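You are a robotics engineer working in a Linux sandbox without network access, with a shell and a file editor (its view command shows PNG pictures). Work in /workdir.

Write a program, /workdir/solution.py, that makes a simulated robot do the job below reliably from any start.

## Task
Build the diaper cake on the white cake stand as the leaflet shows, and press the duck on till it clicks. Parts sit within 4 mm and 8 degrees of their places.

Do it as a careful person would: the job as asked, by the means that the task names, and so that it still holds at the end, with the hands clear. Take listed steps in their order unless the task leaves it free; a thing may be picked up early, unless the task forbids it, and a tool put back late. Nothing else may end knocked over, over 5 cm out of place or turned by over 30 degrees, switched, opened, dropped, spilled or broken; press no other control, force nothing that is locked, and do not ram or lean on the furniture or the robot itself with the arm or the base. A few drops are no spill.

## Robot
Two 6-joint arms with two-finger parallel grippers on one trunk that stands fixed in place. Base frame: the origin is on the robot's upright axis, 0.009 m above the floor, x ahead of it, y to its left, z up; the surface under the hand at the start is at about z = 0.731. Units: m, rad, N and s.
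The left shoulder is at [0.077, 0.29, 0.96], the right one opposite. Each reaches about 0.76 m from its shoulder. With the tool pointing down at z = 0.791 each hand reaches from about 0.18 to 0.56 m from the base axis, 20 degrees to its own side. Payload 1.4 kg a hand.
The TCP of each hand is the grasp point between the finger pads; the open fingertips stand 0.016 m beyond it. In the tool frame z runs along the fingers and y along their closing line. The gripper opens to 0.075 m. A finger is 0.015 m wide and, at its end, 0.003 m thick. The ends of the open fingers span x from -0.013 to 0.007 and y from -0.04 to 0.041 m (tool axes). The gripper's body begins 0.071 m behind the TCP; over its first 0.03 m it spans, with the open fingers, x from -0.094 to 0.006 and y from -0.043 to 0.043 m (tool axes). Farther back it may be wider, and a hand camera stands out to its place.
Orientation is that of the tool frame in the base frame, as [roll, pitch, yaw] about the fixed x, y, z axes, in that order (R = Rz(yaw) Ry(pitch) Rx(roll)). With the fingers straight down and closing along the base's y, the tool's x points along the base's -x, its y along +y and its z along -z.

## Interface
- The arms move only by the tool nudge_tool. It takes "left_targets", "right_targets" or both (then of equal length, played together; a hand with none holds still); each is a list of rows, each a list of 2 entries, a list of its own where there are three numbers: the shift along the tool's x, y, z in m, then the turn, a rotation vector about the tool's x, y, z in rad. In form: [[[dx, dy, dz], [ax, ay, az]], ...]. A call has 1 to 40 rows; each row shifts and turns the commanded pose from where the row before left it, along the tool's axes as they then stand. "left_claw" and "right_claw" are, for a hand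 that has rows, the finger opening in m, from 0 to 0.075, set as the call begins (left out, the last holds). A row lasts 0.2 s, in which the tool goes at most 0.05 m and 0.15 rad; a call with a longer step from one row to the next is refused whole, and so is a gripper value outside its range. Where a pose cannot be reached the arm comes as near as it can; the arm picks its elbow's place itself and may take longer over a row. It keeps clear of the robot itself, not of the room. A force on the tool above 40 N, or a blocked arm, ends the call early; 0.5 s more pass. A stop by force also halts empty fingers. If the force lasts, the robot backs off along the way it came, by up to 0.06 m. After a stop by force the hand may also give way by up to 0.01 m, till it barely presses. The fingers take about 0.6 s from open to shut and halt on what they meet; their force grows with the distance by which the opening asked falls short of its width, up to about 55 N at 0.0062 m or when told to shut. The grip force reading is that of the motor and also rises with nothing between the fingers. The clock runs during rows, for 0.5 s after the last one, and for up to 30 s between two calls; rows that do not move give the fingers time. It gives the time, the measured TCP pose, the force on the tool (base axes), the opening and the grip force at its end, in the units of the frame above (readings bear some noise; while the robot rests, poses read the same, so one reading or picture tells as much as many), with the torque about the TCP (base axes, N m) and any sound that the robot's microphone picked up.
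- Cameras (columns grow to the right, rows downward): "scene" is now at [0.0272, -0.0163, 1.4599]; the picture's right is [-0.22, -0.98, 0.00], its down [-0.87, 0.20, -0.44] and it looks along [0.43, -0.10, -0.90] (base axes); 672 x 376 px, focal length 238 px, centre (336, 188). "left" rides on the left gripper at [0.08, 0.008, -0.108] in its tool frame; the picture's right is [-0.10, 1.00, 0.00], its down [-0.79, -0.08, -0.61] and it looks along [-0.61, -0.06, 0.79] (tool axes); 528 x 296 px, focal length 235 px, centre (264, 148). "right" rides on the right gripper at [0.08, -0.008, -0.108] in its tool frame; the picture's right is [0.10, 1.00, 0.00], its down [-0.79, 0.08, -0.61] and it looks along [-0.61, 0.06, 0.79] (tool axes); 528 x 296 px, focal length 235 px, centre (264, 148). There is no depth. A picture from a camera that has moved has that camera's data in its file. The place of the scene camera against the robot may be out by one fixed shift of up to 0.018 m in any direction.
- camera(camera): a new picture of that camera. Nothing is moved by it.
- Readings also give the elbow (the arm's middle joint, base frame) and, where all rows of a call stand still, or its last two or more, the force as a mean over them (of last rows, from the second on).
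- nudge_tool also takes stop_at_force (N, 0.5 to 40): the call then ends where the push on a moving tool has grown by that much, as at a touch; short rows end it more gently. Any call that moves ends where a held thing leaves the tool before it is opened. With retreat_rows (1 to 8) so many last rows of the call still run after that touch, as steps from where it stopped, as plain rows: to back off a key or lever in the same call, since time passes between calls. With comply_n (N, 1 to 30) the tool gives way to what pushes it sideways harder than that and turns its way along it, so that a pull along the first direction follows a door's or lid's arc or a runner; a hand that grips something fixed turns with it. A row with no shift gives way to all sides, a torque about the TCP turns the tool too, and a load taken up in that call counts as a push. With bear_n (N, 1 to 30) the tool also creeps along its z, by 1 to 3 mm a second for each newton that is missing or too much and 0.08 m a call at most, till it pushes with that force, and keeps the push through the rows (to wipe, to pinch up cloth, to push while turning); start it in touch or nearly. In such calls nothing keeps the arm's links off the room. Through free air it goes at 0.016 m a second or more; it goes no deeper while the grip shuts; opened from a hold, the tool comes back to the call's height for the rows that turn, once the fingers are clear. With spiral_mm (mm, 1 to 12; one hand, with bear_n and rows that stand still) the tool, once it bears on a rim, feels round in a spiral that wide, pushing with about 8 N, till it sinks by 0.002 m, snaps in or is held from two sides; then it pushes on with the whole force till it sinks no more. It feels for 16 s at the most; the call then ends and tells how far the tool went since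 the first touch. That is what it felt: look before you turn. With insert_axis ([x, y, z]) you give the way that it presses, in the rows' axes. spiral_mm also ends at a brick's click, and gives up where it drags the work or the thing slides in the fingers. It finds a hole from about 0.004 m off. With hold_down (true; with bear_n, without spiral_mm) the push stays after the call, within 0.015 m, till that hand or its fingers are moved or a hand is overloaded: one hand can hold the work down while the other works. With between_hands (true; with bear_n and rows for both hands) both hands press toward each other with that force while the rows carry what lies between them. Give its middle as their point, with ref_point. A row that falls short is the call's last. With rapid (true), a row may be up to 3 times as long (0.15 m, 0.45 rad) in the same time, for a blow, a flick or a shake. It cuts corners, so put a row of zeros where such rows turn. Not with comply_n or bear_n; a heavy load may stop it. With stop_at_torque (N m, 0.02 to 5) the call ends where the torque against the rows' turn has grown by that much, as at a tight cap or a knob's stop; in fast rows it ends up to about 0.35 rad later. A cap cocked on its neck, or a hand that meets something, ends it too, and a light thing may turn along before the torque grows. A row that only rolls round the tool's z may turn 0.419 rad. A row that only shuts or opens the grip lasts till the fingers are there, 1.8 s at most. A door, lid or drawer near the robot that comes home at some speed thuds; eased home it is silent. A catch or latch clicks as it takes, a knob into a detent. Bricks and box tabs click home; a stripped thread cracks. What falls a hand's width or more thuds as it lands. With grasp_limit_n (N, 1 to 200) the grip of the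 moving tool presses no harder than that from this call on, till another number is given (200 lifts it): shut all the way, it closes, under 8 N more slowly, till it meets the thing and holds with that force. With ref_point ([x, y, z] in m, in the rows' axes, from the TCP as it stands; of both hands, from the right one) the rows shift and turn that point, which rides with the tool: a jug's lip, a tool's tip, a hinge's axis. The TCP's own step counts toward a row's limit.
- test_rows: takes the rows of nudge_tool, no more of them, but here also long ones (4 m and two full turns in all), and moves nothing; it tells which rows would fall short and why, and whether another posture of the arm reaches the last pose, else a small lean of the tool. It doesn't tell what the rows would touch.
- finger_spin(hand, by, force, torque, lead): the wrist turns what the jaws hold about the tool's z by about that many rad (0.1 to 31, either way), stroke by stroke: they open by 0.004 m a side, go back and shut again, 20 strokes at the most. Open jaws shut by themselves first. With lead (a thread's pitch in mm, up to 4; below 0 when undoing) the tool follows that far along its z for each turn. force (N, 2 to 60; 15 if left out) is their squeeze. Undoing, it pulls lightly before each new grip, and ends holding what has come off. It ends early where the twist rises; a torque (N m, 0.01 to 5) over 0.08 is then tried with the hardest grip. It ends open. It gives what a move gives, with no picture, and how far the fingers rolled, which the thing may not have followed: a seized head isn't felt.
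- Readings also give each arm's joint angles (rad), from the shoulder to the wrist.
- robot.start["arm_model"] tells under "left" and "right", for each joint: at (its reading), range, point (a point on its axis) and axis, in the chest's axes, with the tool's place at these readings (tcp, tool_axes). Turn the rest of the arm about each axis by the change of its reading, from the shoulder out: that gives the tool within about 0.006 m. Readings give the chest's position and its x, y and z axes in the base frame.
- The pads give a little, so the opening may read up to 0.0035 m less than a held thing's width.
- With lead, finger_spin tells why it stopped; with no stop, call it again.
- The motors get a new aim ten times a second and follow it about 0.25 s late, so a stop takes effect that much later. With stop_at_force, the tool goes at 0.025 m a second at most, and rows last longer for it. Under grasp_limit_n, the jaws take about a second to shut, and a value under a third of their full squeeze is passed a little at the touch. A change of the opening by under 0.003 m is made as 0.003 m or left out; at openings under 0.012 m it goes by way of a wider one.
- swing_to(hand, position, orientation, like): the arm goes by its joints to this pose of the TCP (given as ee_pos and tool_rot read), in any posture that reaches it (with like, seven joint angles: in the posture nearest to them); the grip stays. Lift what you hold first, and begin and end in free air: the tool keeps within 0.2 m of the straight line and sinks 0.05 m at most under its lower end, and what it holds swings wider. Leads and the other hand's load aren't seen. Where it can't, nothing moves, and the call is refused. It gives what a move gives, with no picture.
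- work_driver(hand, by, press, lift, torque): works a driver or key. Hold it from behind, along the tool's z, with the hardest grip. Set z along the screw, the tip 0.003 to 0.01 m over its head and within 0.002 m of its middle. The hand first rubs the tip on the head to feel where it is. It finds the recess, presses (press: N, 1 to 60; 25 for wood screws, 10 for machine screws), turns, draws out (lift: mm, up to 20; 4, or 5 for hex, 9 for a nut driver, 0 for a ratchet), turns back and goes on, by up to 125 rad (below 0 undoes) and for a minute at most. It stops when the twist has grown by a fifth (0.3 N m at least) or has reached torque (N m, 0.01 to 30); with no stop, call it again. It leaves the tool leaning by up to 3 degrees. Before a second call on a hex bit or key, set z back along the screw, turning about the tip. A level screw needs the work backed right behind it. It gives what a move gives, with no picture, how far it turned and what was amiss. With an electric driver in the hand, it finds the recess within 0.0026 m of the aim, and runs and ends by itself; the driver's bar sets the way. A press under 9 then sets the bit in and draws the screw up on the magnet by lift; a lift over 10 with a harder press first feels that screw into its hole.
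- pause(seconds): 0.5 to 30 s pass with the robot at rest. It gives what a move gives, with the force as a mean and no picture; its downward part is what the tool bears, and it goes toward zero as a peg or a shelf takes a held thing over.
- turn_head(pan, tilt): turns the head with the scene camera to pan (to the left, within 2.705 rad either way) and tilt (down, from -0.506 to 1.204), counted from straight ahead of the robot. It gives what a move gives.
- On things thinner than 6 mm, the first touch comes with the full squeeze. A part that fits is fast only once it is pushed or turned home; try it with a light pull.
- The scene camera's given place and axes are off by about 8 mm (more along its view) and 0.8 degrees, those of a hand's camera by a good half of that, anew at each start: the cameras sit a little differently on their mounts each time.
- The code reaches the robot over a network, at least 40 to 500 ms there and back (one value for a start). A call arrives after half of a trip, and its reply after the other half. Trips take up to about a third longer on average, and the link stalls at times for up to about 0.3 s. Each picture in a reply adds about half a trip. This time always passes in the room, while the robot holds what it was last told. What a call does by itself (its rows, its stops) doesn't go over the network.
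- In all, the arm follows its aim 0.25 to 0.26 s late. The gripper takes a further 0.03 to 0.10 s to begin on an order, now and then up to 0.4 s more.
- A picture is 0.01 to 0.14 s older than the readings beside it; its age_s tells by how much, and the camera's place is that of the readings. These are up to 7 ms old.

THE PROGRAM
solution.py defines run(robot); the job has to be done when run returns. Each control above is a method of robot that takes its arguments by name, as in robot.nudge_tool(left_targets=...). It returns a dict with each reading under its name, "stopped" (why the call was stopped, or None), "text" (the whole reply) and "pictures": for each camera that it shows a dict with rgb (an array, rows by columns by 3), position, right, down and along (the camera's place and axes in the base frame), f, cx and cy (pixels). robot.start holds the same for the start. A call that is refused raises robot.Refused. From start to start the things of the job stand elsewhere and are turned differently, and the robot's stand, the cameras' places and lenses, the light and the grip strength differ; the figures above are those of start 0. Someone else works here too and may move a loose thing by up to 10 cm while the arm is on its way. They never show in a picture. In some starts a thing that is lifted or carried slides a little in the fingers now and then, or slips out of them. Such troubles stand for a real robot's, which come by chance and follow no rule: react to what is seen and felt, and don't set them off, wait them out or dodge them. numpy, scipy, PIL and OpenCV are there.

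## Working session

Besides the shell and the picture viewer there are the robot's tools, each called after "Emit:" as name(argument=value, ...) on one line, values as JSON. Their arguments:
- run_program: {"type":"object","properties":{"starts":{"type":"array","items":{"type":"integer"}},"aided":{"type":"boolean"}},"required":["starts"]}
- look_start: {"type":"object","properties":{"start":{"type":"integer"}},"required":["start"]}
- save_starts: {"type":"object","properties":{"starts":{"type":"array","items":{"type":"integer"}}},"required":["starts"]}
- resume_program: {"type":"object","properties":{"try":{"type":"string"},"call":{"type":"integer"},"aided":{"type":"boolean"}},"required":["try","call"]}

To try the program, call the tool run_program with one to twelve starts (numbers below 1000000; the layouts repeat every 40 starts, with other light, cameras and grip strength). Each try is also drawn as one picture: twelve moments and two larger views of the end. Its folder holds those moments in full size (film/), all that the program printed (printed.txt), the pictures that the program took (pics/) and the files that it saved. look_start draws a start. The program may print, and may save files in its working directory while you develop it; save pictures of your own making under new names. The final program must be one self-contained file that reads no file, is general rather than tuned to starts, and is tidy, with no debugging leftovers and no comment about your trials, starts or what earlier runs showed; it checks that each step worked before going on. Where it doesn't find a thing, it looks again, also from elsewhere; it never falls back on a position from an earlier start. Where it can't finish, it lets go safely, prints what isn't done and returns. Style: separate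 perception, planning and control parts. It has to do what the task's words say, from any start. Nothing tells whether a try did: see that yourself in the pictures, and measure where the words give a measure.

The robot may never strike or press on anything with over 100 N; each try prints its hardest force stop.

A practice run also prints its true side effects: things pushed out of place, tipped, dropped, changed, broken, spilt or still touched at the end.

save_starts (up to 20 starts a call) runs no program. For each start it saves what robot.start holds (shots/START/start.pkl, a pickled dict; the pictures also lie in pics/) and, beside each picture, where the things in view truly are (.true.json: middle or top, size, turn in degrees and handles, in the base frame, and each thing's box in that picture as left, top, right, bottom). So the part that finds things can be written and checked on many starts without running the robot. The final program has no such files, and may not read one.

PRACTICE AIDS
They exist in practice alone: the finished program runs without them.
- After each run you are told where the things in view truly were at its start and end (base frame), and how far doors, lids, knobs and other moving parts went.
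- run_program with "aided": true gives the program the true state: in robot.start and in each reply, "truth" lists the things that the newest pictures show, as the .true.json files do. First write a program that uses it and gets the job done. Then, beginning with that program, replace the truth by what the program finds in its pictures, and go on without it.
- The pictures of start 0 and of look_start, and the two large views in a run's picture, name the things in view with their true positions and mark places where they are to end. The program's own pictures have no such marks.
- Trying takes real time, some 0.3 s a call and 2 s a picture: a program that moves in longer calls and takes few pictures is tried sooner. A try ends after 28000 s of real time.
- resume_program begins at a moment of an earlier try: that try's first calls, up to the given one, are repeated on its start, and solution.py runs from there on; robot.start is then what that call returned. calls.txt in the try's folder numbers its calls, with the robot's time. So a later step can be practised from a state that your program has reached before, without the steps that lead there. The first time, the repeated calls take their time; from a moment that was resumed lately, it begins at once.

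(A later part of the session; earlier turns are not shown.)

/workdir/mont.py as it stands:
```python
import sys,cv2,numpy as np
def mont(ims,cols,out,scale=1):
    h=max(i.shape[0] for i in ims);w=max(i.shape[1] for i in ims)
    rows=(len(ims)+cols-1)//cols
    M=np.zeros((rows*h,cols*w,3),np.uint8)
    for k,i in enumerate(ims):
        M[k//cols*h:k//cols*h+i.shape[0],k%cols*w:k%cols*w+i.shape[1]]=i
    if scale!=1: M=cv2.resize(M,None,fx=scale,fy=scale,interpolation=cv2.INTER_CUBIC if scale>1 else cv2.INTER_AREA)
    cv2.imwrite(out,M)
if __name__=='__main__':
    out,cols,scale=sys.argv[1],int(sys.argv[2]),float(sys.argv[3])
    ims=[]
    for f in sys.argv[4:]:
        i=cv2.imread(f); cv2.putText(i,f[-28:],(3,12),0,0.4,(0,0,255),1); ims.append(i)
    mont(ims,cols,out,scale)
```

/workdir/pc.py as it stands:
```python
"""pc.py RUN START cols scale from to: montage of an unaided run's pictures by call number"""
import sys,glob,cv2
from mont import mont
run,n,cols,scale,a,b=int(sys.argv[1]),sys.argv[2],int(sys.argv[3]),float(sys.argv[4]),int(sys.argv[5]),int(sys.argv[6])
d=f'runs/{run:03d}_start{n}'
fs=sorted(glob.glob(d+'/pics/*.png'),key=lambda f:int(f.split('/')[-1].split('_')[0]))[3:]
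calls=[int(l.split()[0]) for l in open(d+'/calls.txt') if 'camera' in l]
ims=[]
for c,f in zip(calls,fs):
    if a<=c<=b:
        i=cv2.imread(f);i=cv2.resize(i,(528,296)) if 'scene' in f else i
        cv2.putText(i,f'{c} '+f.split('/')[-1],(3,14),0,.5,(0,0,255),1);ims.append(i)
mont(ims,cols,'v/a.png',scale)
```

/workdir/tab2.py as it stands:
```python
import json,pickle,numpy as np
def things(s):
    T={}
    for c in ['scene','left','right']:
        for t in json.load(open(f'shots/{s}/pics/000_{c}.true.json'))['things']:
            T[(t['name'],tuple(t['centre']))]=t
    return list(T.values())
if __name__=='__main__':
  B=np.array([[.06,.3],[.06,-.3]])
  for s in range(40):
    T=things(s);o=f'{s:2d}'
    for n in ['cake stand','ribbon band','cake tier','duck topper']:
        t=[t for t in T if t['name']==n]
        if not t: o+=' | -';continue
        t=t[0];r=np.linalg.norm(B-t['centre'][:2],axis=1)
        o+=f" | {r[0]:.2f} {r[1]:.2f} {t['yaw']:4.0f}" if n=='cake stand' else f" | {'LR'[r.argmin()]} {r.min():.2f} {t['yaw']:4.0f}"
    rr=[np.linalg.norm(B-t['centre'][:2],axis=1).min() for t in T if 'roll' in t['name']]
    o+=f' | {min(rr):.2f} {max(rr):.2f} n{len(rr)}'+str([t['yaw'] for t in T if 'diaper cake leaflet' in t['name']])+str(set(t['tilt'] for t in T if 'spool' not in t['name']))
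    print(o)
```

```bash
cd /workdir && cat src/p2*.py
```

```text
def templates(kind):
    """For each way in which the kind rests on the table, the usual one first: its pose there,
    the yaws to try (counted from the line of sight), groups of points with the colour that they
    show, and groups of points just outside it."""
    whole, near = round_angles(16), np.pi + np.linspace(-1, 1, 7)
    if kind is STAND:
        inside = [(circle(.09, PLATE_TOP, whole[2:-1]), WHITE), (circle(.05, DISC_TOP, near), WHITE),
                  (grid([0], [-.014, 0, .014], [.025, .045]), WOOD)]
        return [(np.eye(4), [0], inside, np.split(circle(.114, PLATE_TOP / 2, whole), 2))]
    if kind in RINGS:
        radius = kind.tubes[-1][1]
        inside = [(np.vstack([circle(radius, z, near) for z in (.016, .03)]), BLUE),
                  (circle(radius - .003, .035, near + np.pi), WHITE)]
        outside = np.vstack([circle(kind.radius + .01, 0, near), circle(radius + .012, kind.height, near + np.pi)])
        return [(np.eye(4), [0], inside, [outside, circle(kind.radius + .01, .01, whole[[4, 5, 11, 12]])])]
    if kind is DUCK:
        inside = [(grid([-.015, 0, .015], [0], [.031]), YELLOW), (grid([.008, .016], [0], [.054]), YELLOW)]
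        profile = np.array([[x, 0, z] for x, z in ((.025, .002), (-.025, .002), (0, -.016), (.042, .03),
                                                   (-.044, .025), (-.016, .064), (.014, .078))])
        socket = (grid([-.006, 0, .006], [0], [.004]), BLUE)
        return ([(rest, round_angles(24), inside + [socket], [profile, profile])
                 for rest in (DUCK_LYING, mirrored(DUCK_LYING))]
                + [(np.eye(4), round_angles(24), inside, np.split(circle(.045, .03, whole), 2))])
    colour = kind.tubes[0][4]
    upright = (np.eye(4), [0], [(np.vstack([circle(.018, z, near[1::2]) for z in (.01, .022)]), colour),
                                (np.vstack([grid([0], [-.013, .013], [.066, .08]), [[.013, 0, .083]]]), colour)],
               [np.vstack([grid([0], [y], [0, .03, .06, .08]), [[.02, y * .7, .085], [.03, 0, .085]]])
                for y in (-.028, .028)] + [circle(.03, 0, near[::3])])
    lying = (ROLL_LYING, np.arange(90, 270, 15) * DEG,
             [(grid([0], [-.012, .012], [z, z + .022]), colour) for z in (.008, .055)],
             [grid([0], [y], [.01, .042, .075]) for y in (-.036, .036)]
             + [grid([0], [-.014, .014], [z]) for z in (-.024, .109)])
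    return [upright, lying]


def detect(view, kind, template, spots, known):
    """The best (score, pose) of the template on the table near these spots, with the pixels of the
    known shapes left out."""
    rest, yaws, inside, outside = template
    usable = view.clear & ~covered(view, known)

    def likeness(poses, points, colour, unseen):
        row, column = view.index(view.project(carry(poses, points)))
        return np.where(usable[row, column], view.colours[row, column, colour], unseen).mean(1)

    def scores(places):
        poses = shift(*places[:, :2].T) @ turn(Z, heading(places[:, :2] - view.eye[:2]) + places[:, 2]) @ rest
        within = [likeness(poses, points, colour, .25) for points, colour in inside]
        around = [.25 + .75 * likeness(poses, points, WOOD, .7) - .25 * likeness(poses, points, inside[0][1], 0)
                  for points in outside]
        return np.prod(within, 0) * np.sqrt(np.prod(np.maximum(around, 0), 0)), poses

    def explained(pose):
        """How much of its colours a pose accounts for, less what it wrongly covers."""
        in_sight, area, matching, _ = presence(view, (kind, pose), known)
        return area * in_sight * (matching - .5)

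    if len(yaws) > 1:
        row, column = view.index(view.project(np.c_[spots, np.full(len(spots), ROLL_RADIUS)]))
        spots = spots[usable[row, column] & (view.colours[row, column, inside[0][1]] > .5)]
    if not len(spots):
        return 0.0, np.eye(4)
    places = np.c_[np.repeat(spots, len(yaws), 0), np.tile(yaws, len(spots))]
    places = places[np.argsort(-scores(places)[0])[:30]]
    fine = grid(np.linspace(-.004, .004, 5), np.linspace(-.004, .004, 5), [0])
    total, poses = scores((places[:, None] + fine).reshape(-1, 3))
    tops = total.reshape(len(places), -1).argmax(1) + len(fine) * np.arange(len(places))
    rivals = []
    for top in tops[total[tops] >= (.55 if len(yaws) > 1 else 1) * total.max()]:
        alike = (abs(total - total[top]) <= .07 * total[top]) & (length((poses - poses[top]).reshape(-1, 16)) < .01)
        rivals.append(shift(*poses[alike, :3, 3].mean(0) - poses[top, :3, 3]) @ poses[top])
    return total.max(), max(rivals, key=explained)


def covered(view, shapes):
    """Which pixels the shapes cover, each taken as its convex pieces."""
    mask = np.zeros(view.screen.shape, np.uint8)
    for kind, pose in shapes:
        clouds = [np.vstack([circle(outer, z, round_angles(24)) for z in (bottom, top)])
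                  for _, outer, bottom, top, _ in kind.tubes]
        ball = grid(*[[-1, -.35, .35, 1]] * 3)
        clouds += [carry(frame, ball / length(ball)[:, None] * half) for frame, half, _ in kind.eggs]
        for cloud in clouds:
            if view.depth(carry(pose, cloud)).min() > .02:
                cv2.fillConvexPoly(mask, cv2.convexHull(np.rint(view.project(carry(pose, cloud))).astype(np.int32)), 1)
    return cv2.dilate(mask, np.ones((3, 3), np.uint8)) > 0


class Room:
    """The table and all that is not a part, as the scene camera sees them."""
    CELL = 0.01
    LOW, HIGH = np.array([-.2, -1, 0]), np.array([1.1, 1, .7])
    CLUTTER_HEIGHT = 0.28

    def __init__(self, view):
        self.view = view
        self.wood = cv2.morphologyEx((view.colours[..., WOOD] > .6).astype(np.uint8), cv2.MORPH_OPEN, np.ones((3, 3)))
        _, labels, stats, _ = cv2.connectedComponentsWithStats(self.wood)
        large = (labels > 0) & (stats[labels, cv2.CC_STAT_AREA] > 1500)
        corners = cv2.convexHull(np.argwhere(large)[:, ::-1].astype(np.int32))
        hull = cv2.fillConvexPoly(np.zeros_like(self.wood), corners, 1)
        self.axes = [np.arange(low, high, self.CELL) for low, high in zip(self.LOW, self.HIGH)]
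        self.floor = grid(*self.axes[:2], [0]).reshape(len(self.axes[X]), -1, 3)
        self.table = hull[view.index(view.project(self.floor))] > 0
        self.table &= (abs(view.project(self.floor) - view.centre) < view.centre).all(-1)
        self.spots = self.floor[self.table][:, :2]
        self.inland = ndimage.distance_transform_edt(self.table, self.CELL)  # how far the table's edge is
        self.bare, self.field, self.free = self.table, None, None

    def map_clutter(self, shapes):
        """Takes whatever on the table is neither wood nor a part to be as tall as the view allows."""
        view = self.view
        strange = (self.wood == 0) & view.clear & ~ndimage.binary_dilation(covered(view, shapes), iterations=2)
        strange = ndimage.binary_closing(ndimage.binary_opening(strange, np.ones((5, 5))), np.ones((9, 9)))
        cells = grid(*self.axes).reshape(self.floor.shape[:2] + (-1, 3))
        solid = np.logical_and.accumulate(strange[view.index(view.project(cells))], 2)
        solid &= (self.table & (body_distance(self.floor) > .02))[..., None] & (cells[..., Z] < self.CLUTTER_HEIGHT)
        self.field = ndimage.distance_transform_edt(~solid, self.CELL).astype(np.float32) - self.CELL / 2
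        seen = view.shows(view.project(self.floor))
        self.bare = self.table & ~solid[..., 0]
        self.free = ndimage.distance_transform_edt(self.bare & seen, self.CELL)[self.table]

    def cells(self, points):
        cell = np.rint((points - self.LOW) / self.CELL).clip(0, [len(axis) - 1 for axis in self.axes]).astype(int)
        return cell[..., X], cell[..., Y], cell[..., Z]

    def distance(self, points):
        return self.field[self.cells(points)]

    def brink(self, points, margin):
        """How much nearer the points are to the table's edge than this margin."""
        return np.maximum(margin - self.inland[self.cells(points)[:2]], 0)

    def shows_table(self, eye, rays):
        """Which rays end on the bare table, rather than on the pale wall, floor or leaflet."""
        return self.bare[self.cells(eye - rays * eye[Z] / np.minimum(rays[:, Z:], -1e-3))[:2]]


class Explanation(NamedTuple):
    """Something that may have happened unnoticed, and what it takes to believe it."""
    witnesses: list  # the parts whose outlines tell of it
    allow: Callable  # loosens the belief accordingly
    needless: float = 0.85  # the share of those outlines with which it is not even tried
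    reach: int = 36  # how many pixels away the outlines are then looked for
    least_gain: int = 8  # how many more of their points have to be found
    least_share: float = 0.45


WORK_AREA = 0.45  # how far from the stand parts are likely to be


class World:
    """What is known about the arms and the parts, and the looking that keeps it up to date."""

    def __init__(self, robot):
        self.robot, self.belief = robot, Belief()
        self.arms = {side: ArmModel(self.belief, side) for side in SIDES}
        self.head_slot = self.belief.new_slot(all_ways(.012, .012))
        self.belief.loosen([self.head_slot] + [arm.shoulder_slot for arm in self.arms.values()], [0, 0, .007, 0, 0, 0])
        self.inventory = [Part(self.belief, kind) for kind in KINDS for _ in range(kind.count)]
        self.stand, self.room = self.inventory[0], None
        self.clicked = False  # whether the duck has been heard to click
        self.balances = {name: np.zeros(2) for name in ('scene', *SIDES)}
        self.read(robot.start)
        for side, arm in self.arms.items():
            tool = arm.nominal_shoulder @ link_frames(arm.joints)[6]
            arm.mount = inverse(tool) @ View(robot.start['pictures'][side], side, self.balances[side]).pose

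    def read(self, reply):
        for side, arm in self.arms.items():
            tool = make_pose(reply[side + '_ee_pos'], Rotation.from_euler('xyz', reply[side + '_tool_rot']))
            joints = solve_joints(inverse(arm.nominal_shoulder) @ shift(z=-TABLE_HEIGHT) @ tool)
            arm.loosen(.0012 * np.sqrt(abs(joints - arm.joints)))
            arm.joints, arm.gap = joints, reply[side + '_finger_gap']
        if any(sound in (reply.get('heard') or '') for sound in ('click', 'snap')):
            self.clicked |= any(length(duck.middle - self.stand.middle - [0, 0, .128]) < .02 for duck in self.of(DUCK))

    @property
    def parts(self):
        return [part for part in self.inventory if part.anchor is not None]

    @property
    def missing(self):
        return [part for part in self.inventory if part.anchor is None]

    @property
    def cake(self):
        return [part for part in self.parts if part.seat or part is self.stand]

    def of(self, kind):
        return [part for part in self.parts if part.kind is kind]

    def shapes(self, without=()):
        return [(part.kind, part.pose) for part in self.parts if part not in without]

    def camera(self, view):
        """The true pose of the view's camera, and how the belief moves it."""
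        if view.name in self.arms:
            arm = self.arms[view.name]
            return arm.tool @ arm.mount, arm.effect()
        pose = displaced(view.told_pose, self.belief.mean[self.head_slot])
        return pose, self.belief.effect(self.head_slot, pose[:3, 3])

    def picture(self, name):
        view = View(self.robot.camera(camera=name)['pictures'][name], name, self.balances[name], self.room)
        view.pose = self.camera(view)[0]
        pieces = [piece + [0, 0, 0, .0003 if arm.side == name else .002 if arm.calibrated else .012]
                  for arm in self.arms.values() for piece in arm.pieces()[:3 if arm.side == name else None]]
        if view.eye[X] < SHELF_BALLS[:, X].max():
            pieces.append(SHELF_BALLS + [0, 0, self.arms['left'].shoulder[Z, 3], 0])
        view.hide(pieces)
        return view

    def fit(self, view, limit=18):
        return fit_outlines(self.belief, view, lambda: self.camera(view), self.parts, limit)

    def gone(self, view):
        """The parts in whose place the view shows bare table. A laden stand is never given up."""
        shapes, gone = self.shapes(), []
        for part, shape in zip(self.parts, shapes):
            (in_sight, _, _, bare), (edges, share) = presence(view, shape, shapes), borne_out(view.support, [part])
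            if in_sight > .25 and bare > .78 - .4 * in_sight and (edges < 20 or share < .6):
                gone.append(part)
        return [part for part in gone if not part.holder and (part is not self.stand or len(self.cake) == 1)]

    def adopt(self, part, pose):
        part.put(pose)
        if self.of(STAND) and part.lost_at and length((pose - part.lost_at.pose)[:3, 3]) < .8 * part.kind.radius:
            part.seat = part.lost_at
        part.loosen(part.doubt * (.5 if part.seat else 2.5))
        touches = self.of(STAND) and length((pose - self.stand.pose)[:3, 3]) < STAND.radius + part.kind.radius
        if touches and part.kind in RINGS:  # it may lean on the stand
            part.loosen([0, 0, .004, .07, .07, 0])

    def fallen_poses(self, view, part):
        """Where a part that went missing at or on the way to its seat may be, other than on the table."""
        seat = part.lost_at
        if not seat or not self.of(STAND) or any(other.seat is seat for other in self.parts):
            return []
        slides = shift(*grid(*[np.arange(-.05, .051, .004)] * 2).T)
        return [slides[best_motion(view, [(BAND, seat.pose)], slides)] @ seat.pose if part.kind is BAND else seat.pose]

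    def in_work_area(self, spots):
        return length(spots - self.stand.middle[:2]) < WORK_AREA if self.of(STAND) else length(spots) < np.inf

    def open_spots(self):
        """The spots of the table that the stand does not cover."""
        spots = self.room.spots
        return spots[length(spots - self.stand.middle[:2]) > STAND.radius + .01] if self.of(STAND) else spots

    def candidates(self, view, part):
        """The (likelihood, pose) pairs at which the view may show a missing part."""
        found, spots = [(.3, pose) for pose in self.fallen_poses(view, part)], self.open_spots()
        near = spots[self.in_work_area(spots)]
        for template, weight in zip(templates(part.kind), (1, .8, .8)):
            known = self.shapes()
            for area in (near, near, spots):
                score, pose = detect(view, part.kind, template, area, known)
                known.append((part.kind, pose))
                found += [(score * weight * (1 if self.in_work_area(pose[:2, 3]) else .4), pose)] * int(score > .15)
        return found

    def merit(self, view, part, pose):
        """How well a close view and the overview bear out the part near this pose, or 0 if it is not
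        to be trusted. Much else is white, so a diaper roll also has to stand out from the table.
        Seen lengthwise a lying roll looks much like a standing one, which is the likelier."""
        before = self.belief.state
        self.adopt(part, pose)
        edges, share = self.fit(view, 10)[part]
        shape, trusted, overview = (part.kind, part.pose), edges > 25 and share > .65, self.room.view
        overview.pose = self.camera(overview)[0]
        in_sight, _, matching, _ = presence(overview, shape, self.shapes())
        matching = .9 if in_sight < .5 or part.seat else matching
        if not part.seat:
            trusted &= presence(view, shape, self.shapes())[2] > .72 and matching > .5
        if part.kind is DIAPER and not part.seat:
            trusted &= share > .75 and enclosure(view, shape) > (13 if self.in_work_area(pose[:2, 3]) else 27)
        self.belief.state = before
        view.pose = self.camera(view)[0]
        part.lose()
        return trusted * (share + matching + .1 * (part.kind in ROLLS) * pose[Z, Z])

    def search(self, view):
        """Forgets the parts that are gone from their places, and looks for all that are missing.
        Returns the (kind, spot) pairs that deserve a closer look, the likeliest first."""
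        close, hunches, spots = view.name != 'scene', [], []
        for part in self.gone(view):
            part.lose()
        self.room.bare = self.room.table  # a missing part has been mapped as clutter
        for part in self.missing:
            if not close and part.kind is not DUCK:
                score, pose = detect(view, part.kind, templates(part.kind)[0], self.open_spots(), self.shapes())
                if score > (.68 if part.kind is DIAPER else .55):
                    self.adopt(part, pose)
        for part in self.missing:
            if all(part.kind is not kind for _, kind, _ in hunches):
                found = self.candidates(view, part)
                merits = [close and self.merit(view, part, pose) for _, pose in found]
                if any(merits):
                    self.adopt(part, found[np.argmax(merits)][1])
                else:
                    hunches += [(score, part.kind, pose) for score, pose in found]
        if self.parts:
            self.fit(view, 10 if close else 3)
        self.room.map_clutter(self.shapes())
        for _, kind, pose in sorted(hunches, key=lambda hunch: -hunch[0]):
            spot = pose[:2] @ [0, 0, kind.height / 2, 1]
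            if all(length(spot - other) > .06 or kind is not sought for sought, other in spots):
                spots.append((kind, spot))
        return spots

    def survey(self):
        """Takes stock of the table with the scene camera. The arms should be out of its way."""
        view = self.look('scene', self.stand) if self.stand in self.parts else self.picture('scene')
        self.room = view.room = Room(view)
        return self.search(view)

    def loosen_cake(self, whole, each=0.0):
        """Allows for the stand having slid and turned with all that is on it, and for that having shifted."""
        self.belief.loosen([part.slot for part in self.cake], on_table(whole))
        spin = np.zeros(len(self.belief.mean))
        for part in self.cake:
            spin[part.slot] = 5 * whole * np.r_[np.cross([0, 0, 1], part.middle - self.stand.middle), 0, 0, 1]
            part.loosen(on_table(each * bool(part.seat)))
        self.belief.cov += np.outer(spin, spin)

    def follow_cake(self, view):
        """Shifts the whole cake to where the view shows it."""
        steps = grid(*[np.arange(-.12, .121, .005)] * 2, [0])
        best = best_motion(view, [(part.kind, part.pose) for part in self.cake], shift(*steps.T))
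        for part in self.cake:
            self.belief.mean[part.slot[:3]] += steps[best]
        self.loosen_cake(.006)

    def explanations(self, view, suspect):
        """What may have happened if some parts fit the view badly, the likeliest first."""
        if view.name in self.arms:
            yield Explanation(self.parts, lambda: self.arms[view.name].loosen(.008), reach=30, least_gain=28)
        if suspect is self.stand:
            if borne_out(view.support, self.cake)[0] > 40:
                yield Explanation(self.cake, lambda: self.loosen_cake(.008), least_gain=15, least_share=.6)
                yield Explanation(self.cake, lambda: self.follow_cake(view), .5, 18, least_gain=40, least_share=.75)
        elif suspect and suspect.holder and suspect.holder.side != view.name:
            yield Explanation([suspect], lambda: suspect.holder.loosen(.01), reach=30)
        elif suspect:
            least, far = (.7, all_ways(.004, .1)) if suspect.seat else (.45, 0)
            yield Explanation([suspect], lambda: suspect.loosen(suspect.doubt), least_share=least)
            yield Explanation([suspect], lambda: suspect.loosen(2.5 * suspect.doubt + far), .6, 70, least_share=least)
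        for part in self.parts:
            if part not in (suspect, self.stand) and not part.holder and view.support[part][0] > 30:
                yield Explanation([part], lambda: part.loosen(part.doubt), .45, least_share=.7)

    def look(self, name, suspect=None):
        """Corrects the belief by a new picture. The suspect part may have been moved or have slid in
        the fingers; that is believed if the picture then fits clearly better."""
        view = self.picture(name)
        if name in self.arms and not self.arms[name].calibrated:
            turning, cov = self.arms[name].effect()[3:], self.belief.cov
            gain = cov @ turning.T @ np.linalg.inv(turning @ cov @ turning.T + np.eye(3) * .01 ** 2)
            self.belief.mean += gain @ rough_turn(view, self.shapes())
            self.arms[name].calibrated = True
        prior = self.belief.state
        view.support = self.fit(view)
        for witnesses, allow, needless, reach, least_gain, least_share in self.explanations(view, suspect):
            share = borne_out(view.support, witnesses)[1]
            if share < needless:
                best, self.belief.state = self.belief.state, prior
                view.pose = self.camera(view)[0]
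                allow()
                loosened, support = self.belief.state, self.fit(view, reach)
                edges, new_share = borne_out(support, witnesses)
                if new_share > max(share + max(.1 if witnesses[1:] else .15, least_gain / max(edges, 1)), least_share):
                    view.support, prior = support, loosened
                else:
                    self.belief.state = best
        view.pose = self.camera(view)[0]
        return view
```

```bash
cd /workdir && cat src/p5*.py
```

```text
# ======================================================================================
# The job
# ======================================================================================

IN_HAND = np.array([.0008, .0005, .0008, .015, .015, .015])  # how a part shifts as the fingers shut
DUCK_TWIST = 2 * DEG  # the duck also turns a little then
PRESS_FORCES = (5, 8, 11, 14, 17, 22, 28, 35)
MOST_SETBACKS = 14


class Builder:
    def __init__(self, robot):
        self.world = World(robot)
        self.arms = {side: Arm(self.world, side) for side in SIDES}
        self.seats, self.finished, self.doubted = None, [], []

    def other(self, arm):
        return next(other for other in self.arms.values() if other is not arm)

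    # ---- Getting to know the scene ----

    def measure_hands(self):
        """Finds each hand camera's mount from pictures of the fingers, shut and open."""
        for side, arm in self.arms.items():
            arm.follow([[arm.model.joints[0], .1, 1.6, 1.3, 0, 0]], claw=0, rest=3)
            shots = [(self.world.picture(side), arm.model.gap)]
            arm.send([], claw=WIDE_OPEN, rest=4)
            arm.model.mount = fit_mount(arm.model.mount, shots + [(self.world.picture(side), arm.model.gap)])
            arm.follow([park_joints(side)])

    def calibrate(self, arm):
        """Finds the arm's errors from two looks at the table."""
        swing, sign = heading(self.world.stand.middle - arm.model.shoulder[:3, 3]), SIDES[arm.side]
        for joints in ([swing + sign * .25, .1, 1.55, 1.45, 0, 0], [swing + sign * .7, .3, 1.4, 1.45, 0, sign * 1.1]):
            arm.check(arm.follow([joints], rest=1))
            self.world.look(arm.side)
        arm.park()

    def view_from(self, arm, target, **wishes):
        """Brings the arm's camera to look at the target. Tells whether that could be done."""
        return any(arm.travel(joints, claw=WIDE_OPEN, rest=1)
                   for joints in itertools.islice(viewpoints(self.world, arm.model, target, **wishes), 4))

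    def park(self):
        for arm in sorted(self.arms.values(), key=lambda arm: -arm.model.tool[Z, 3]):
            try:
                arm.park()
            except Failed:
                self.other(arm).park()
                arm.glide(shift(z=.04) @ arm.model.tool, free=False)
                arm.park()

    def take_stock(self):
        """Clears and empties the hands, and finds everything on the table anew."""
        world = self.world
        if world.room:
            self.park()
        hunches = world.survey()
        for arm in self.arms.values():
            if arm.load:
                self.set_aside(arm, arm.load)
                arm.park()
            if not arm.model.calibrated and world.stand in world.parts:
                self.calibrate(arm)
        for kind, (x, y) in hunches + [(None, spot) for spot in grid([.58, .33], [-.48, -.16, .16, .48])]:
            if any(kind in (None, part.kind) for part in world.missing):
                arm = self.arms['left' if y > 0 else 'right']
                self.other(arm).park()
                if self.view_from(arm, (x, y, 0), height=75 * DEG, distance=.32):
                    world.search(world.look(arm.side))
        if world.stand in world.missing:
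            raise Failed('the cake stand is not to be seen')

    def look_at(self, part, side, height):
        """A close view of the part from about this compass direction and elevation, or None."""
        eye = part.middle + circle(.15, 0, side)
        arm = min(self.arms.values(), key=lambda arm: length(eye - arm.model.shoulder[:3, 3]))
        self.other(arm).park()
        target = part.middle + circle(.4 * part.kind.radius, 0, side)
        if self.view_from(arm, target, side=side, height=height, distance=.21):
            return self.confirm(arm.side, part)
        return None

    def find_bow(self, ring):
        """Looks down on a ring from several sides until its bow stands out. A bow that is not
        seen at all is taken to be on the far side."""
        world, evidence = self.world, np.zeros(len(BOW_TURNS))
        bows = heading(ring.pose[:3, X]) + BOW + BOW_TURNS
        near = heading(-ring.middle)
        belief = -(wrap(BOW_TURNS) / (1.5 * DEG)).clip(-7, 7) ** 2 if ring.oriented else -3 * np.cos(bows - near)
        for blind, aside in np.array([(60, 10), (-60, 70), (0, -15), (130, -70), (-130, 30), (180, 90)]) * DEG:
            side, bow = near + blind, bows[(evidence + belief).argmax()]
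            if ring.oriented or evidence.max() > 12:
                side = bow + np.copysign(1, wrap(near - bow)) * aside
            view = self.look_at(ring, side, 45 * DEG)
            if view:
                evidence += bow_evidence(view, (ring.kind, ring.pose), world.shapes())
            rivals = abs(wrap(BOW_TURNS - BOW_TURNS[evidence.argmax()])) > 4.5 * DEG
            if evidence.max() > max(60, evidence[rivals].max() + 20):
                break
        best = (np.maximum(evidence, 0) + belief).argmax()
        ring.anchor = ring.anchor @ turn(Z, BOW_TURNS[best])
        ring.oriented |= evidence[best] > 25

    def confirm(self, camera, part):
        """Looks, and makes sure that this part and all others in sight are still where they were.
        A loose part that fits the view only in part is looked for anew, once."""
        view = self.world.look(camera, part)
        gone = self.world.gone(view)
        edges, share = view.support[part]
        if camera != 'scene' and edges > 40 and share < (.3 if part.seat or part in self.doubted else .72):
            gone.append(part)
            self.doubted.append(part)
        for each in gone:
            each.lose()
        if gone:
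            raise Failed(f'the {gone[0].kind.name} is no longer where it was')
        return view

    def choose_seats(self):
        world, stand = self.world, self.world.stand
        for kind in (BAND, DUCK):
            if not world.of(kind):
                raise Failed(f'the {kind.name} is not to be seen')
        self.inspect(world.of(BAND)[0])
        stand.anchor = shift(*stand.anchor[:3, 3])
        self.seats = cake_seats(stand, choose_phase(world))

    # ---- Moving one part ----

    def pick(self, arm, part, grasp):
        """Grips and lifts the part. Tells whether it is seen to be firmly held."""
        world, grip, opening = self.world, GRIPS[part.kind], opening_for(part)
        self.other(arm).park()
        ready = arm.model.solve(pre_grasp(part.pose @ grasp))
        if not arm.travel(ready, claw=opening if part.seat else WIDE_OPEN, rest=1):
            arm.model.setbacks.append(arm.model.solve(part.pose @ grasp))
            raise Failed(f'there is no way to the {part.kind.name}')
        part.loosen(part.doubt / 10)
        for camera in ('scene', arm.side):
            self.confirm(camera, part)
        tool = arm.model.nearest(part.pose @ grasp, (0, 0, .007))
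        arm.glide(shift(z=.028) @ tool, claw=opening)
        arm.settle(shift(z=.028) @ tool, .15 * (opening - grip.width))
        if arm.lower(shift(z=.028) @ tool, .028) > .007:
            raise arm.setback(f'the fingers did not get round the {part.kind.name}')
        if not part.seat:
            arm.settle(tool, .0015, upright_weight=1)
        arm.grip(0, grip.force)
        if not grip.held[0] < arm.model.gap < grip.held[1]:
            arm.grip(opening)
            raise arm.setback(f'the {part.kind.name} is not between the fingers')
        local, seat = inverse(arm.model.tool) @ part.pose, part.seat
        centred = arm.model.tool @ shift(y=-(local @ grasp)[Y, 3]) @ local @ turn(Z, DUCK_TWIST * (part.kind is DUCK))
        part.put(centred, all_ways(.002, .08) if part.kind is DUCK else IN_HAND, arm.model)
        if part.kind in RINGS:  # it swings round till its wall lies flat on the pads
            part.loosen(all_ways(0, .06))
        part.seat, part.lost_at, part.inspected = None, None, False
        if part.kind is DUCK:  # out of a hard grip, it would shoot off the table if it slipped
            arm.grip(0, LIGHT_GRIP)
        arm.glide(shift(z=max(.03, seat.approach[Z] if seat else 0)) @ arm.model.tool, free=False)
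        edges, share = world.look(arm.side, part).support[part]
        return (edges < 30 or share > .55) and arm.miss(part.pose @ grasp)[Z] < .007

    def release_costs(self, arm, part, seat):
        """The turns about its axis that make no difference to the held part, and what setting it
        down costs by way of release and by turn."""
        spins = turn(Z, TURNS if part.kind in ROLLS else np.zeros(1))
        grasps = spins @ inverse(part.local)
        return spins, np.min([seat.rate(Space(self.world, arm.model, brush=brush), grasps, -.002) + extra
                              for brush, extra in ((0, 0), (BRUSH, HOPELESS))], 0)

    def transfer(self, arm, part, grasp, seat):
        """Takes the part to the seat, or puts it back at once if it does not lie well in the hand."""
        origin = part.seat or Seat(part.kind, part.pose)
        firm = self.pick(arm, part, grasp)
        if origin.stand or firm and np.isfinite(self.release_costs(arm, part, seat)[1]).any():
            return self.place(arm, part, seat)
        arm.lower(arm.model.tool, (arm.model.tool - origin.pose @ grasp)[Z, 3])
        part.put(origin.pose, on_table(.004, .05))
        self.release(arm, part, origin, [arm.side])
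        raise arm.setback(f'the {part.kind.name} did not lie well in the hand')

    def place(self, arm, part, seat):
        world, (spins, costs) = self.world, self.release_costs(arm, part, seat)
        if not np.isfinite(costs).any():
            raise arm.setback(f'the {part.kind.name} cannot be set down as it is held')
        release, spin = np.unravel_index(costs.argmin(), costs.shape)
        part.lost_at, planned = seat.home if seat.stand else None, part.local
        if part.kind is BAND:  # on any way it may catch on the dowel
            part.lost_at = self.seats[BAND][0]

        def tool_at(*offset, roomier=0):
            pose = seat.pose @ RELEASES[max(release, min(release + roomier, 3))][0] @ spins[spin]
            hold = clear_hold(Space(world, arm.model), pose, planned, part.local)
            return arm.model.nearest(shift(*offset) @ pose @ inverse(hold), hold[:3, 3])

        if not arm.travel(arm.model.solve(tool_at(*seat.approach)), rest=1):
            arm.model.setbacks.append(arm.model.solve(tool_at(0, 0, 0)))
            raise Failed(f'there is no way to the place of the {part.kind.name}')
        cameras = [arm.side]
        if seat.stand:
            helper = self.other(arm)
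            if part.kind is DUCK:
                wishes = dict(target=seat.pose[:3, 3] + [0, 0, .008], height=12 * DEG, distance=.2)
            else:
                wishes = dict(target=seat.pose[:3, 3] + [0, 0, min(seat.hover, .055) + .025], height=48 * DEG)
            helps = self.view_from(helper, work=[tool_at(*seat.approach), tool_at(0, 0, 0)], **wishes)
            cameras.append(helper.side if helps else 'scene')
            world.loosen_cake(.001)
            self.confirm('scene', world.stand)
            if part.kind is DUCK:
                arm.grip(0, GRIPS[DUCK].force)
        self.watch(part, cameras)
        try:
            if seat.stand:
                arm.settle(tool_at(*seat.approach), .002, part.local[:3, 3])
            self.insert(arm, part, seat, tool_at, cameras)
        except Slipped:
            part.put(seat.pose)
        except Failed:
            if not world.clicked:
                for offset in ((0, 0, seat.hover), seat.approach):
                    arm.glide(tool_at(*offset), free=False)
                raise
        self.release(arm, part, seat, cameras)

    def watch(self, part, cameras):
        """Sees how the held part lies in the hand and where the cake is below it."""
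        part.loosen(IN_HAND / 2)
        edges, shares = np.transpose([borne_out(self.world.look(camera, part).support, self.world.cake)
                                      for camera in cameras])
        if edges.sum() > 150 and edges @ shares < .35 * edges.sum():
            raise Failed('the cake is no longer where it was')

    def insert(self, arm, part, seat, tool_at, cameras):
        """Lowers the held part into its seat, and begins again if it catches or arrives askew.
        A roll that has caught leans further outward the next time."""
        pegged, catches = part.kind in PEGGED, 0
        for attempt in range(4):
            tool_at = functools.partial(tool_at, roomier=catches * (part.kind in ROLLS))
            arm.glide(tool_at(0, 0, seat.hover), .012, rest=1)
            if seat.stand:
                self.watch(part, cameras)
            arm.settle(tool_at(0, 0, seat.hover), seat.precision, part.local[:3, 3])
            short = arm.lower(tool_at(0, 0, seat.hover), seat.hover)
            if not seat.stand:
                return
            if short > .003 and pegged and not self.world.clicked:
                sunk = arm.feel_round(min(short - .002, .0035))
                height = part.pose[Z, 3] - seat.pose[Z, 3] + .004
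                short = arm.lower(tool_at(0, 0, height), height) if sunk else short
            self.world.loosen_cake(.001 if short < .004 else .003, .0005)
            high = .006 + .002 * attempt if part.kind in ROLLS else .004
            catches += short > .004
            if short < high or self.world.clicked:
                self.watch(part, cameras)
                off = arm.miss(tool_at(0, 0, 0), part.local[:3, 3])
                centred = pegged or length(off[:2]) < seat.precision + .001 * (1 + attempt)
                if off[Z] < high and centred or self.world.clicked:
                    return
        raise arm.setback(f'the {part.kind.name} does not go down into its place')

    def release(self, arm, part, seat, cameras):
        """Opens the fingers as far as there is room, draws back and sees how the part has come to rest."""
        world, grip = self.world, GRIPS[part.kind]
        space = Space(world, arm.model, without=[part])
        way_up = arm.model.solve(shift(z=np.array([0, .015, .03])) @ arm.model.tool)
        spare = np.arange(.003, .0121, .001)
        room = np.array([space.clearance(way_up, grip.width + 2 * each).min() for each in spare])
        level = turn(Z, heading((part.pose @ inverse(seat.pose))[:3, X])) @ seat.pose
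        part.seat = seat.home if seat.stand else None
        level[:3, 3] = np.r_[(seat if part.seat and part.kind in PEGGED else part).pose[:2, 3], seat.pose[Z, 3]]
        part.put(level)
        part.loosen(part.doubt / 5 + on_table(.001))
        part.placings += bool(seat.stand)
        arm.grip(grip.width + 2 * spare[np.argmax(np.minimum(spare, 2 * room + .002))])
        arm.glide(shift(z=.025) @ arm.model.tool, .004)
        arm.glide(pre_grasp(shift(z=-.025) @ arm.model.tool), rest=1)
        world.loosen_cake(.0005, .0005)
        edges, shares = np.transpose([world.look(camera, part).support[part] for camera in cameras])
        if edges.sum() > 30 and (shares * (edges >= 10)).max() < .35:
            part.lose()
            raise Failed(f'the {part.kind.name} has not stayed as it was let go')

    def set_aside(self, arm, part):
        """Sets a held part down on a free spot of the table."""
        space, spots = Space(self.world, arm.model), Transfers(self.world, part).free_spots()
        if not spots:
            raise Failed(f'there is no room for the {part.kind.name} on the table')
        rests = turn(Z, TURNS) @ resting(part)
        grasps = rests @ inverse(part.local)
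        costs = np.array([Seat(part.kind, shift(*spot)).rate(space, grasps, -.002)[0] for spot in spots])
        spot, way = np.unravel_index(costs.argmin(), costs.shape)
        self.place(arm, part, Seat(part.kind, shift(*spots[spot]) @ rests[way]))

    def draw_nearer(self, part):
        """Draws a part that is too far to grasp toward the robot. Tells whether there was a way."""
        cost, side, opening, stages, stroke = plan_draw(self.world, part)
        arm = self.arms[side]
        self.other(arm).park()
        if not np.isfinite(cost) or not arm.travel(arm.model.solve(part.pose @ stages[0]), claw=opening, rest=1):
            return False
        self.confirm(side, part)
        ready, tool = part.pose @ stages[[0, -1]]
        arm.settle(ready, .002)
        if opening:
            arm.nip_and_draw(tool, stroke, opening)
        else:
            arm.rake(shift(z=0 if part.kind in RINGS else -.018) @ tool, stroke)
        part.put(shift(*stroke * (1 if opening else .5)) @ part.pose)
        arm.park()
        part.lose()
        self.take_stock()
        return True

    def move(self, parts, seats):
        """Makes the first move of the best way of bringing one of the parts to one of the seats.
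        Tells whether there was a way."""
        for part in parts:
            if part.kind in ROLLS and part.pose[Z, Z] < .5:
                choose_top(self.world, part)
        for directly, brush in ((len(parts) > 1, 0), (False, 0), (False, BRUSH)):
            plans = [(*Transfers(self.world, part, brush=brush).plan(seats, directly), part) for part in parts]
            cost, side, grasp, target, part = min(plans, key=lambda plan: plan[0])
            if np.isfinite(cost):
                self.transfer(self.arms[side], part, grasp, target)
                return True
        return False

    # ---- The leaflet's steps ----

    def turn_round(self, ring):
        """Brings a ring whose bow is hidden nearer, and turns it. Tells whether there was a way."""
        spots = sorted(Transfers(self.world, ring).free_spots(), key=lambda spot: length(spot - [.33, 0]))
        turns = turn(Z, heading(ring.pose[:3, X]) + np.array([90, 135, -135, -90]) * DEG)
        seats = [Seat(ring.kind, shift(*spot) @ each) for spot in spots[:3] for each in turns]
        return bool(seats) and self.move([ring], seats)

    def make_room(self, pose, others):
        """Takes the nearest roll among these parts away from the pose. Tells whether there was a way."""
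        for part in sorted(others, key=lambda part: length(part.middle - pose[:3, 3])):
            if part.kind in ROLLS and ROLL_RADIUS < length((part.pose - pose)[:2, 3]) < .2:
                spots = [spot for spot in Transfers(self.world, part).free_spots() if length(spot - pose[:2, 3]) > .2]
                if spots and self.move([part], [Seat(part.kind, shift(*spot)) for spot in spots]):
                    return True
        return False

    def correct(self, seated):
        """Sets a part anew that does not sit well, if need be after taking its neighbours out.
        Tells whether anything was moved."""
        crowded = len(seated) > 3 and len(seated) == seated[0].kind.count  # then a new grasp disturbs the others
        astray = [part for part in seated if part.seat.misfit(part) > min(.5 + .12 * part.placings + .06 * crowded, 1)]
        return (any(self.move([part], [part.seat]) for part in astray)
                or any(self.make_room(part.pose, seated) for part in astray if part.seat.misfit(part) > .8))

    def advance(self, loose, seated, seats):
        """Makes one move toward filling the next free seat. Tells whether there was a way."""
        order = ring_order(self.world, seats)[1] if len(seats) > 1 else [0]
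        if any(self.move(loose, [seats[i]]) for i in order):
            return True
        if seats[order[0]].hemmed_in(self.world):
            return self.make_room(seats[order[0]].pose, seated)
        bystanders = [part for part in self.world.parts if not part.seat]
        return any(map(self.draw_nearer, loose)) or any(self.make_room(part.pose, bystanders) for part in loose)

    def fill(self, kind, seats):
        """Fills the seats of one step."""
        world = self.world
        for count in range(4 * len(seats) + 10):
            if len(world.of(kind)) < kind.count and all(part.seat for part in world.of(kind)):
                self.take_stock()
            seated = [part for part in world.of(kind) if part.seat]
            loose = [part for part in world.of(kind) if not part.seat]
            for part in seated + loose:
                if not part.inspected:
                    self.inspect(part)
            if world.clicked:
                return
            if count < 2 and any(not part.oriented and self.turn_round(part) for part in loose) or self.correct(seated):
                continue
            if len(seated) == len(seats):
                return
            if not loose:
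                raise Failed(f'a {kind.name} is not to be seen')
            if not self.advance(loose, seated, seats):
                raise Failed(f'no hand can bring the {kind.name} to its place')
        raise Failed(f'the {kind.name} does not stay in its place')

    def inspect(self, part):
        """Finds out which way a part faces, where that matters, and looks over a full ring of rolls."""
        if part.kind in RINGS:
            self.find_bow(part)
        if part.kind is BAND and part.seat:
            self.follow_band(part)
        if part.kind in ROLLS and sum(bool(each.seat) for each in self.world.of(part.kind)) == part.kind.count:
            self.world.loosen_cake(.0005, .0012)
            self.look_at(part, heading(part.middle - self.world.stand.middle), 72 * DEG)
        if part.kind is DUCK and part.seat:
            part.loosen(on_table(0, .12))
            for height, aside in ((50, 0), (70, 180)):
                self.look_at(part, heading(part.pose[:3, X]) + aside * DEG, height * DEG)
        part.inspected = True

    def follow_band(self, band):
        """The stand is round, so the band's bow sets the cake's front: the plan is turned to it."""
        stand, off = self.world.stand, heading((inverse(band.seat.pose) @ band.pose)[:3, X])
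        if abs(off) < ALLOWED_TURN / 2:
            stand.anchor = stand.anchor @ turn(Z, off)

    def press_duck(self):
        """Lays the shut fingers across the duck's back and presses until it clicks."""
        world, duck = self.world, self.world.of(DUCK)[0]
        cost, side, press = plan_press(world, duck.pose)
        arm, helper = self.arms[side], self.other(self.arms[side])
        above = shift(z=.035) @ duck.pose @ press
        helper.park()
        if not np.isfinite(cost) or not arm.travel(arm.model.solve(above), rest=1):
            raise Failed('there is no way to press on the duck')
        arm.grip(0)
        helps = self.view_from(helper, duck.pose[:3, 3], height=25 * DEG, work=[above, duck.pose @ press])
        cameras = [side, helper.side if helps else 'scene']
        for camera in cameras:
            self.confirm(camera, duck)
        above = shift(z=.024) @ duck.pose @ press
        arm.glide(above)
        arm.settle(above, .001, BLADE)
        if arm.lower(above, .027) < .012:
            arm.push_down(BLADE, PRESS_FORCES)
        arm.glide(shift(z=.035) @ arm.model.tool, free=False, rest=1)
        world.loosen_cake(.002)
        duck.loosen([0, 0, .003, 0, 0, .05])
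        if not world.clicked:
            for camera in cameras:
                self.confirm(camera, duck)
            duck.inspected = False
            raise arm.setback('the duck has not clicked')

    def work(self):
        """Goes on from wherever the job stands."""
        if not self.world.clicked:
            self.take_stock()
            if not self.seats:
                self.choose_seats()
            for kind, seats in self.seats.items():
                if kind not in self.finished or kind is DUCK:
                    self.fill(kind, seats)
                    self.finished.append(kind)
        if not self.world.clicked:
            self.press_duck()
        self.park()

    def let_go(self):
        """Sets down what the hands hold, if need be on whatever is below, and clears them."""
        for arm in self.arms.values():
            self.persist(lambda: arm.load and self.set_aside(arm, arm.load), 3)
            if arm.load:
                arm.lower(arm.model.tool, arm.load.pose[Z, 3])
                arm.load.lose()
                arm.grip(WIDE_OPEN)
        self.park()

    def undone(self):
        """What the cake still lacks."""
        for kind in (BAND, DIAPER, TIER, TERRY, DUCK):
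            placed = sum(part.oriented and part.seat.misfit(part) <= 1 for part in self.world.of(kind) if part.seat)
            if placed < kind.count:
                yield f'{kind.name}: {kind.count - placed} of {kind.count} not in place'
        if not self.world.clicked:
            yield 'the duck has not clicked'

    def persist(self, action, tries):
        """Tries the action again after each setback. Tells whether it came to its end."""
        for _ in range(tries):
            try:
                action()
                return True
            except Exception as failure:  # a refused call, too: whatever it was, the scene is looked at anew
                print('Setback:', failure)
        return False

    def build(self):
        if not (self.persist(self.measure_hands, 2) and self.persist(self.work, MOST_SETBACKS)):
            self.persist(self.let_go, 3)
        undone = list(self.undone())
        print('Not done: ' + '; '.join(undone) if undone else 'The cake is built and the duck has clicked.')


def run(robot):
    Builder(robot).build()
```

```bash
cd /workdir && python pc.py 51 1049 3 1 60 70; cat e14.py; cat e7.py; cat mock.py
```

```text
_choose = Builder.choose_seats
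def choose(b):
    Builder.choose_seats = _choose; w = b.world; rng = np.random.default_rng()
    for k in range(3):
        rolls = [p for p in w.of(DIAPER) if p.pose[2, 2] > .9]
        T = [Transfers(w, p) for p in rolls]; t = min(T, key=lambda t: t.take[:, 2].min()); p = t.part
        ai, wi = np.unravel_index(t.take[:, 2].argmin(), t.take[:, 2].shape); arm = list(b.arms.values())[ai]
        b.pick(arm, p, t.grip.tools[2, wi])
        clear = np.minimum(w.room.free - .07, np.min([length(w.room.spots - q.middle[:2]) - q.kind.radius for q in w.parts if q is not p], 0))
        spots = w.room.spots[(clear > .06) & w.in_work_area(w.room.spots) & (length(w.room.spots - arm.model.shoulder[:2, 3]) > .35)]
        for _ in range(300):
            s = spots[rng.integers(len(spots))]
            q = arm.model.solve(shift(*s, .05) @ turn(Z, rng.uniform(0, 6.28)) @ turn(Y, .8) @ turn(Z, rng.uniform(0, 6.28)) @ inverse(p.local))
            if joint_room(q) > .1 and arm.travel(q): break
        p.lose(); arm.grip(WIDE_OPEN); b.take_stock()
    say('SCATTERED', [(p.middle.round(2).tolist(), round(p.pose[2, 2], 1)) for p in w.of(DIAPER) if p.pose[2, 2] < .9], len(w.missing))
    _choose(b)
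    b.seats = {k: b.seats[k] for k in (BAND, DIAPER)}
Builder.choose_seats = choose
Builder.press_duck = lambda b: None
MOST_SETBACKS = 9
_init = Failed.__init__
B = []
def dump():
    class P(pickle.Pickler):
        def persistent_id(s, o):
            if o is REC: return 'robot'
            if isinstance(o, Kind): return o.name
            if isinstance(o, type) and globals().get(o.__name__) is o: return o.__name__
    if len(B) < 5:
        B.append(0)
        with open(f'state{len(REC.log)}.pkl', 'wb') as f: P(f).dump(B[0])
Failed.__init__ = lambda s, *a: (say('FAILED', *a), dump(), _init(s, *a))[2]
hook(Builder, 'inspect', after=lambda b, o, p: p.kind not in ROLLS and say('BOW', p.oriented, state(b.world, p)))
hook(Builder, 'release', after=lambda b, o, arm, part, seat, c: say('RELEASED', f'misfit {seat.misfit(part):.2f}', state(b.world, part)))
_work = Builder.work
def work(b):
    try: _work(b)
    except Failed: raise
    except Exception: say('FAILED', traceback.format_exc()); raise
Builder.work = work
MOST_SETBACKS = 7
def run(robot):
    robot = Recorder(robot)
    B.append(Builder(robot)); B[0].build()
    robot.camera(camera='scene')
    robot.save()
from tools import *
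from tab2 import things
class Still:
    Refused=KeyError
    def __init__(s,n): s.start=pickle.load(open(f'shots/{n}/start.pkl','rb'))
    def camera(s,camera): return s.start
def mock(n):
    w=World(Still(n));v=w.picture('scene');w.room=v.room=Room(v)
    for t in things(n):
        if t['name'] in KN:
            k=KN[t['name']];p=[q for q in w.missing if q.kind is k][0];p.put(shift(*t['centre'][:2])@turn(Z,t['yaw']*DEG)@(DUCK_LYING if k is DUCK else np.eye(4)),on_table(.003))
    w.fit(v,8);w.room.map_clutter(w.shapes())
    for h,a in w.arms.items(): a.joints=park_joints(h)
    return w
def restored(run,n,i):
    from ov import load
    get,L,log=load(run,n);v,sh,T=get(i);w=mock(n)
    for p in w.parts: p.lose()
    for k,P in sh: [q for q in w.missing if q.kind is k][0].put(P)
    if v.name=='scene': w.room=Room(v);w.room.map_clutter(w.shapes())
    return w,v
def state(run,n,i):
    class U(pickle.Unpickler):
        def persistent_load(s,k): return None if k=='robot' else KN.get(k) or globals()[k]
    return U(open(f'/workdir/runs/{run:03d}_start{n}/state{i}.pkl','rb')).load()
```

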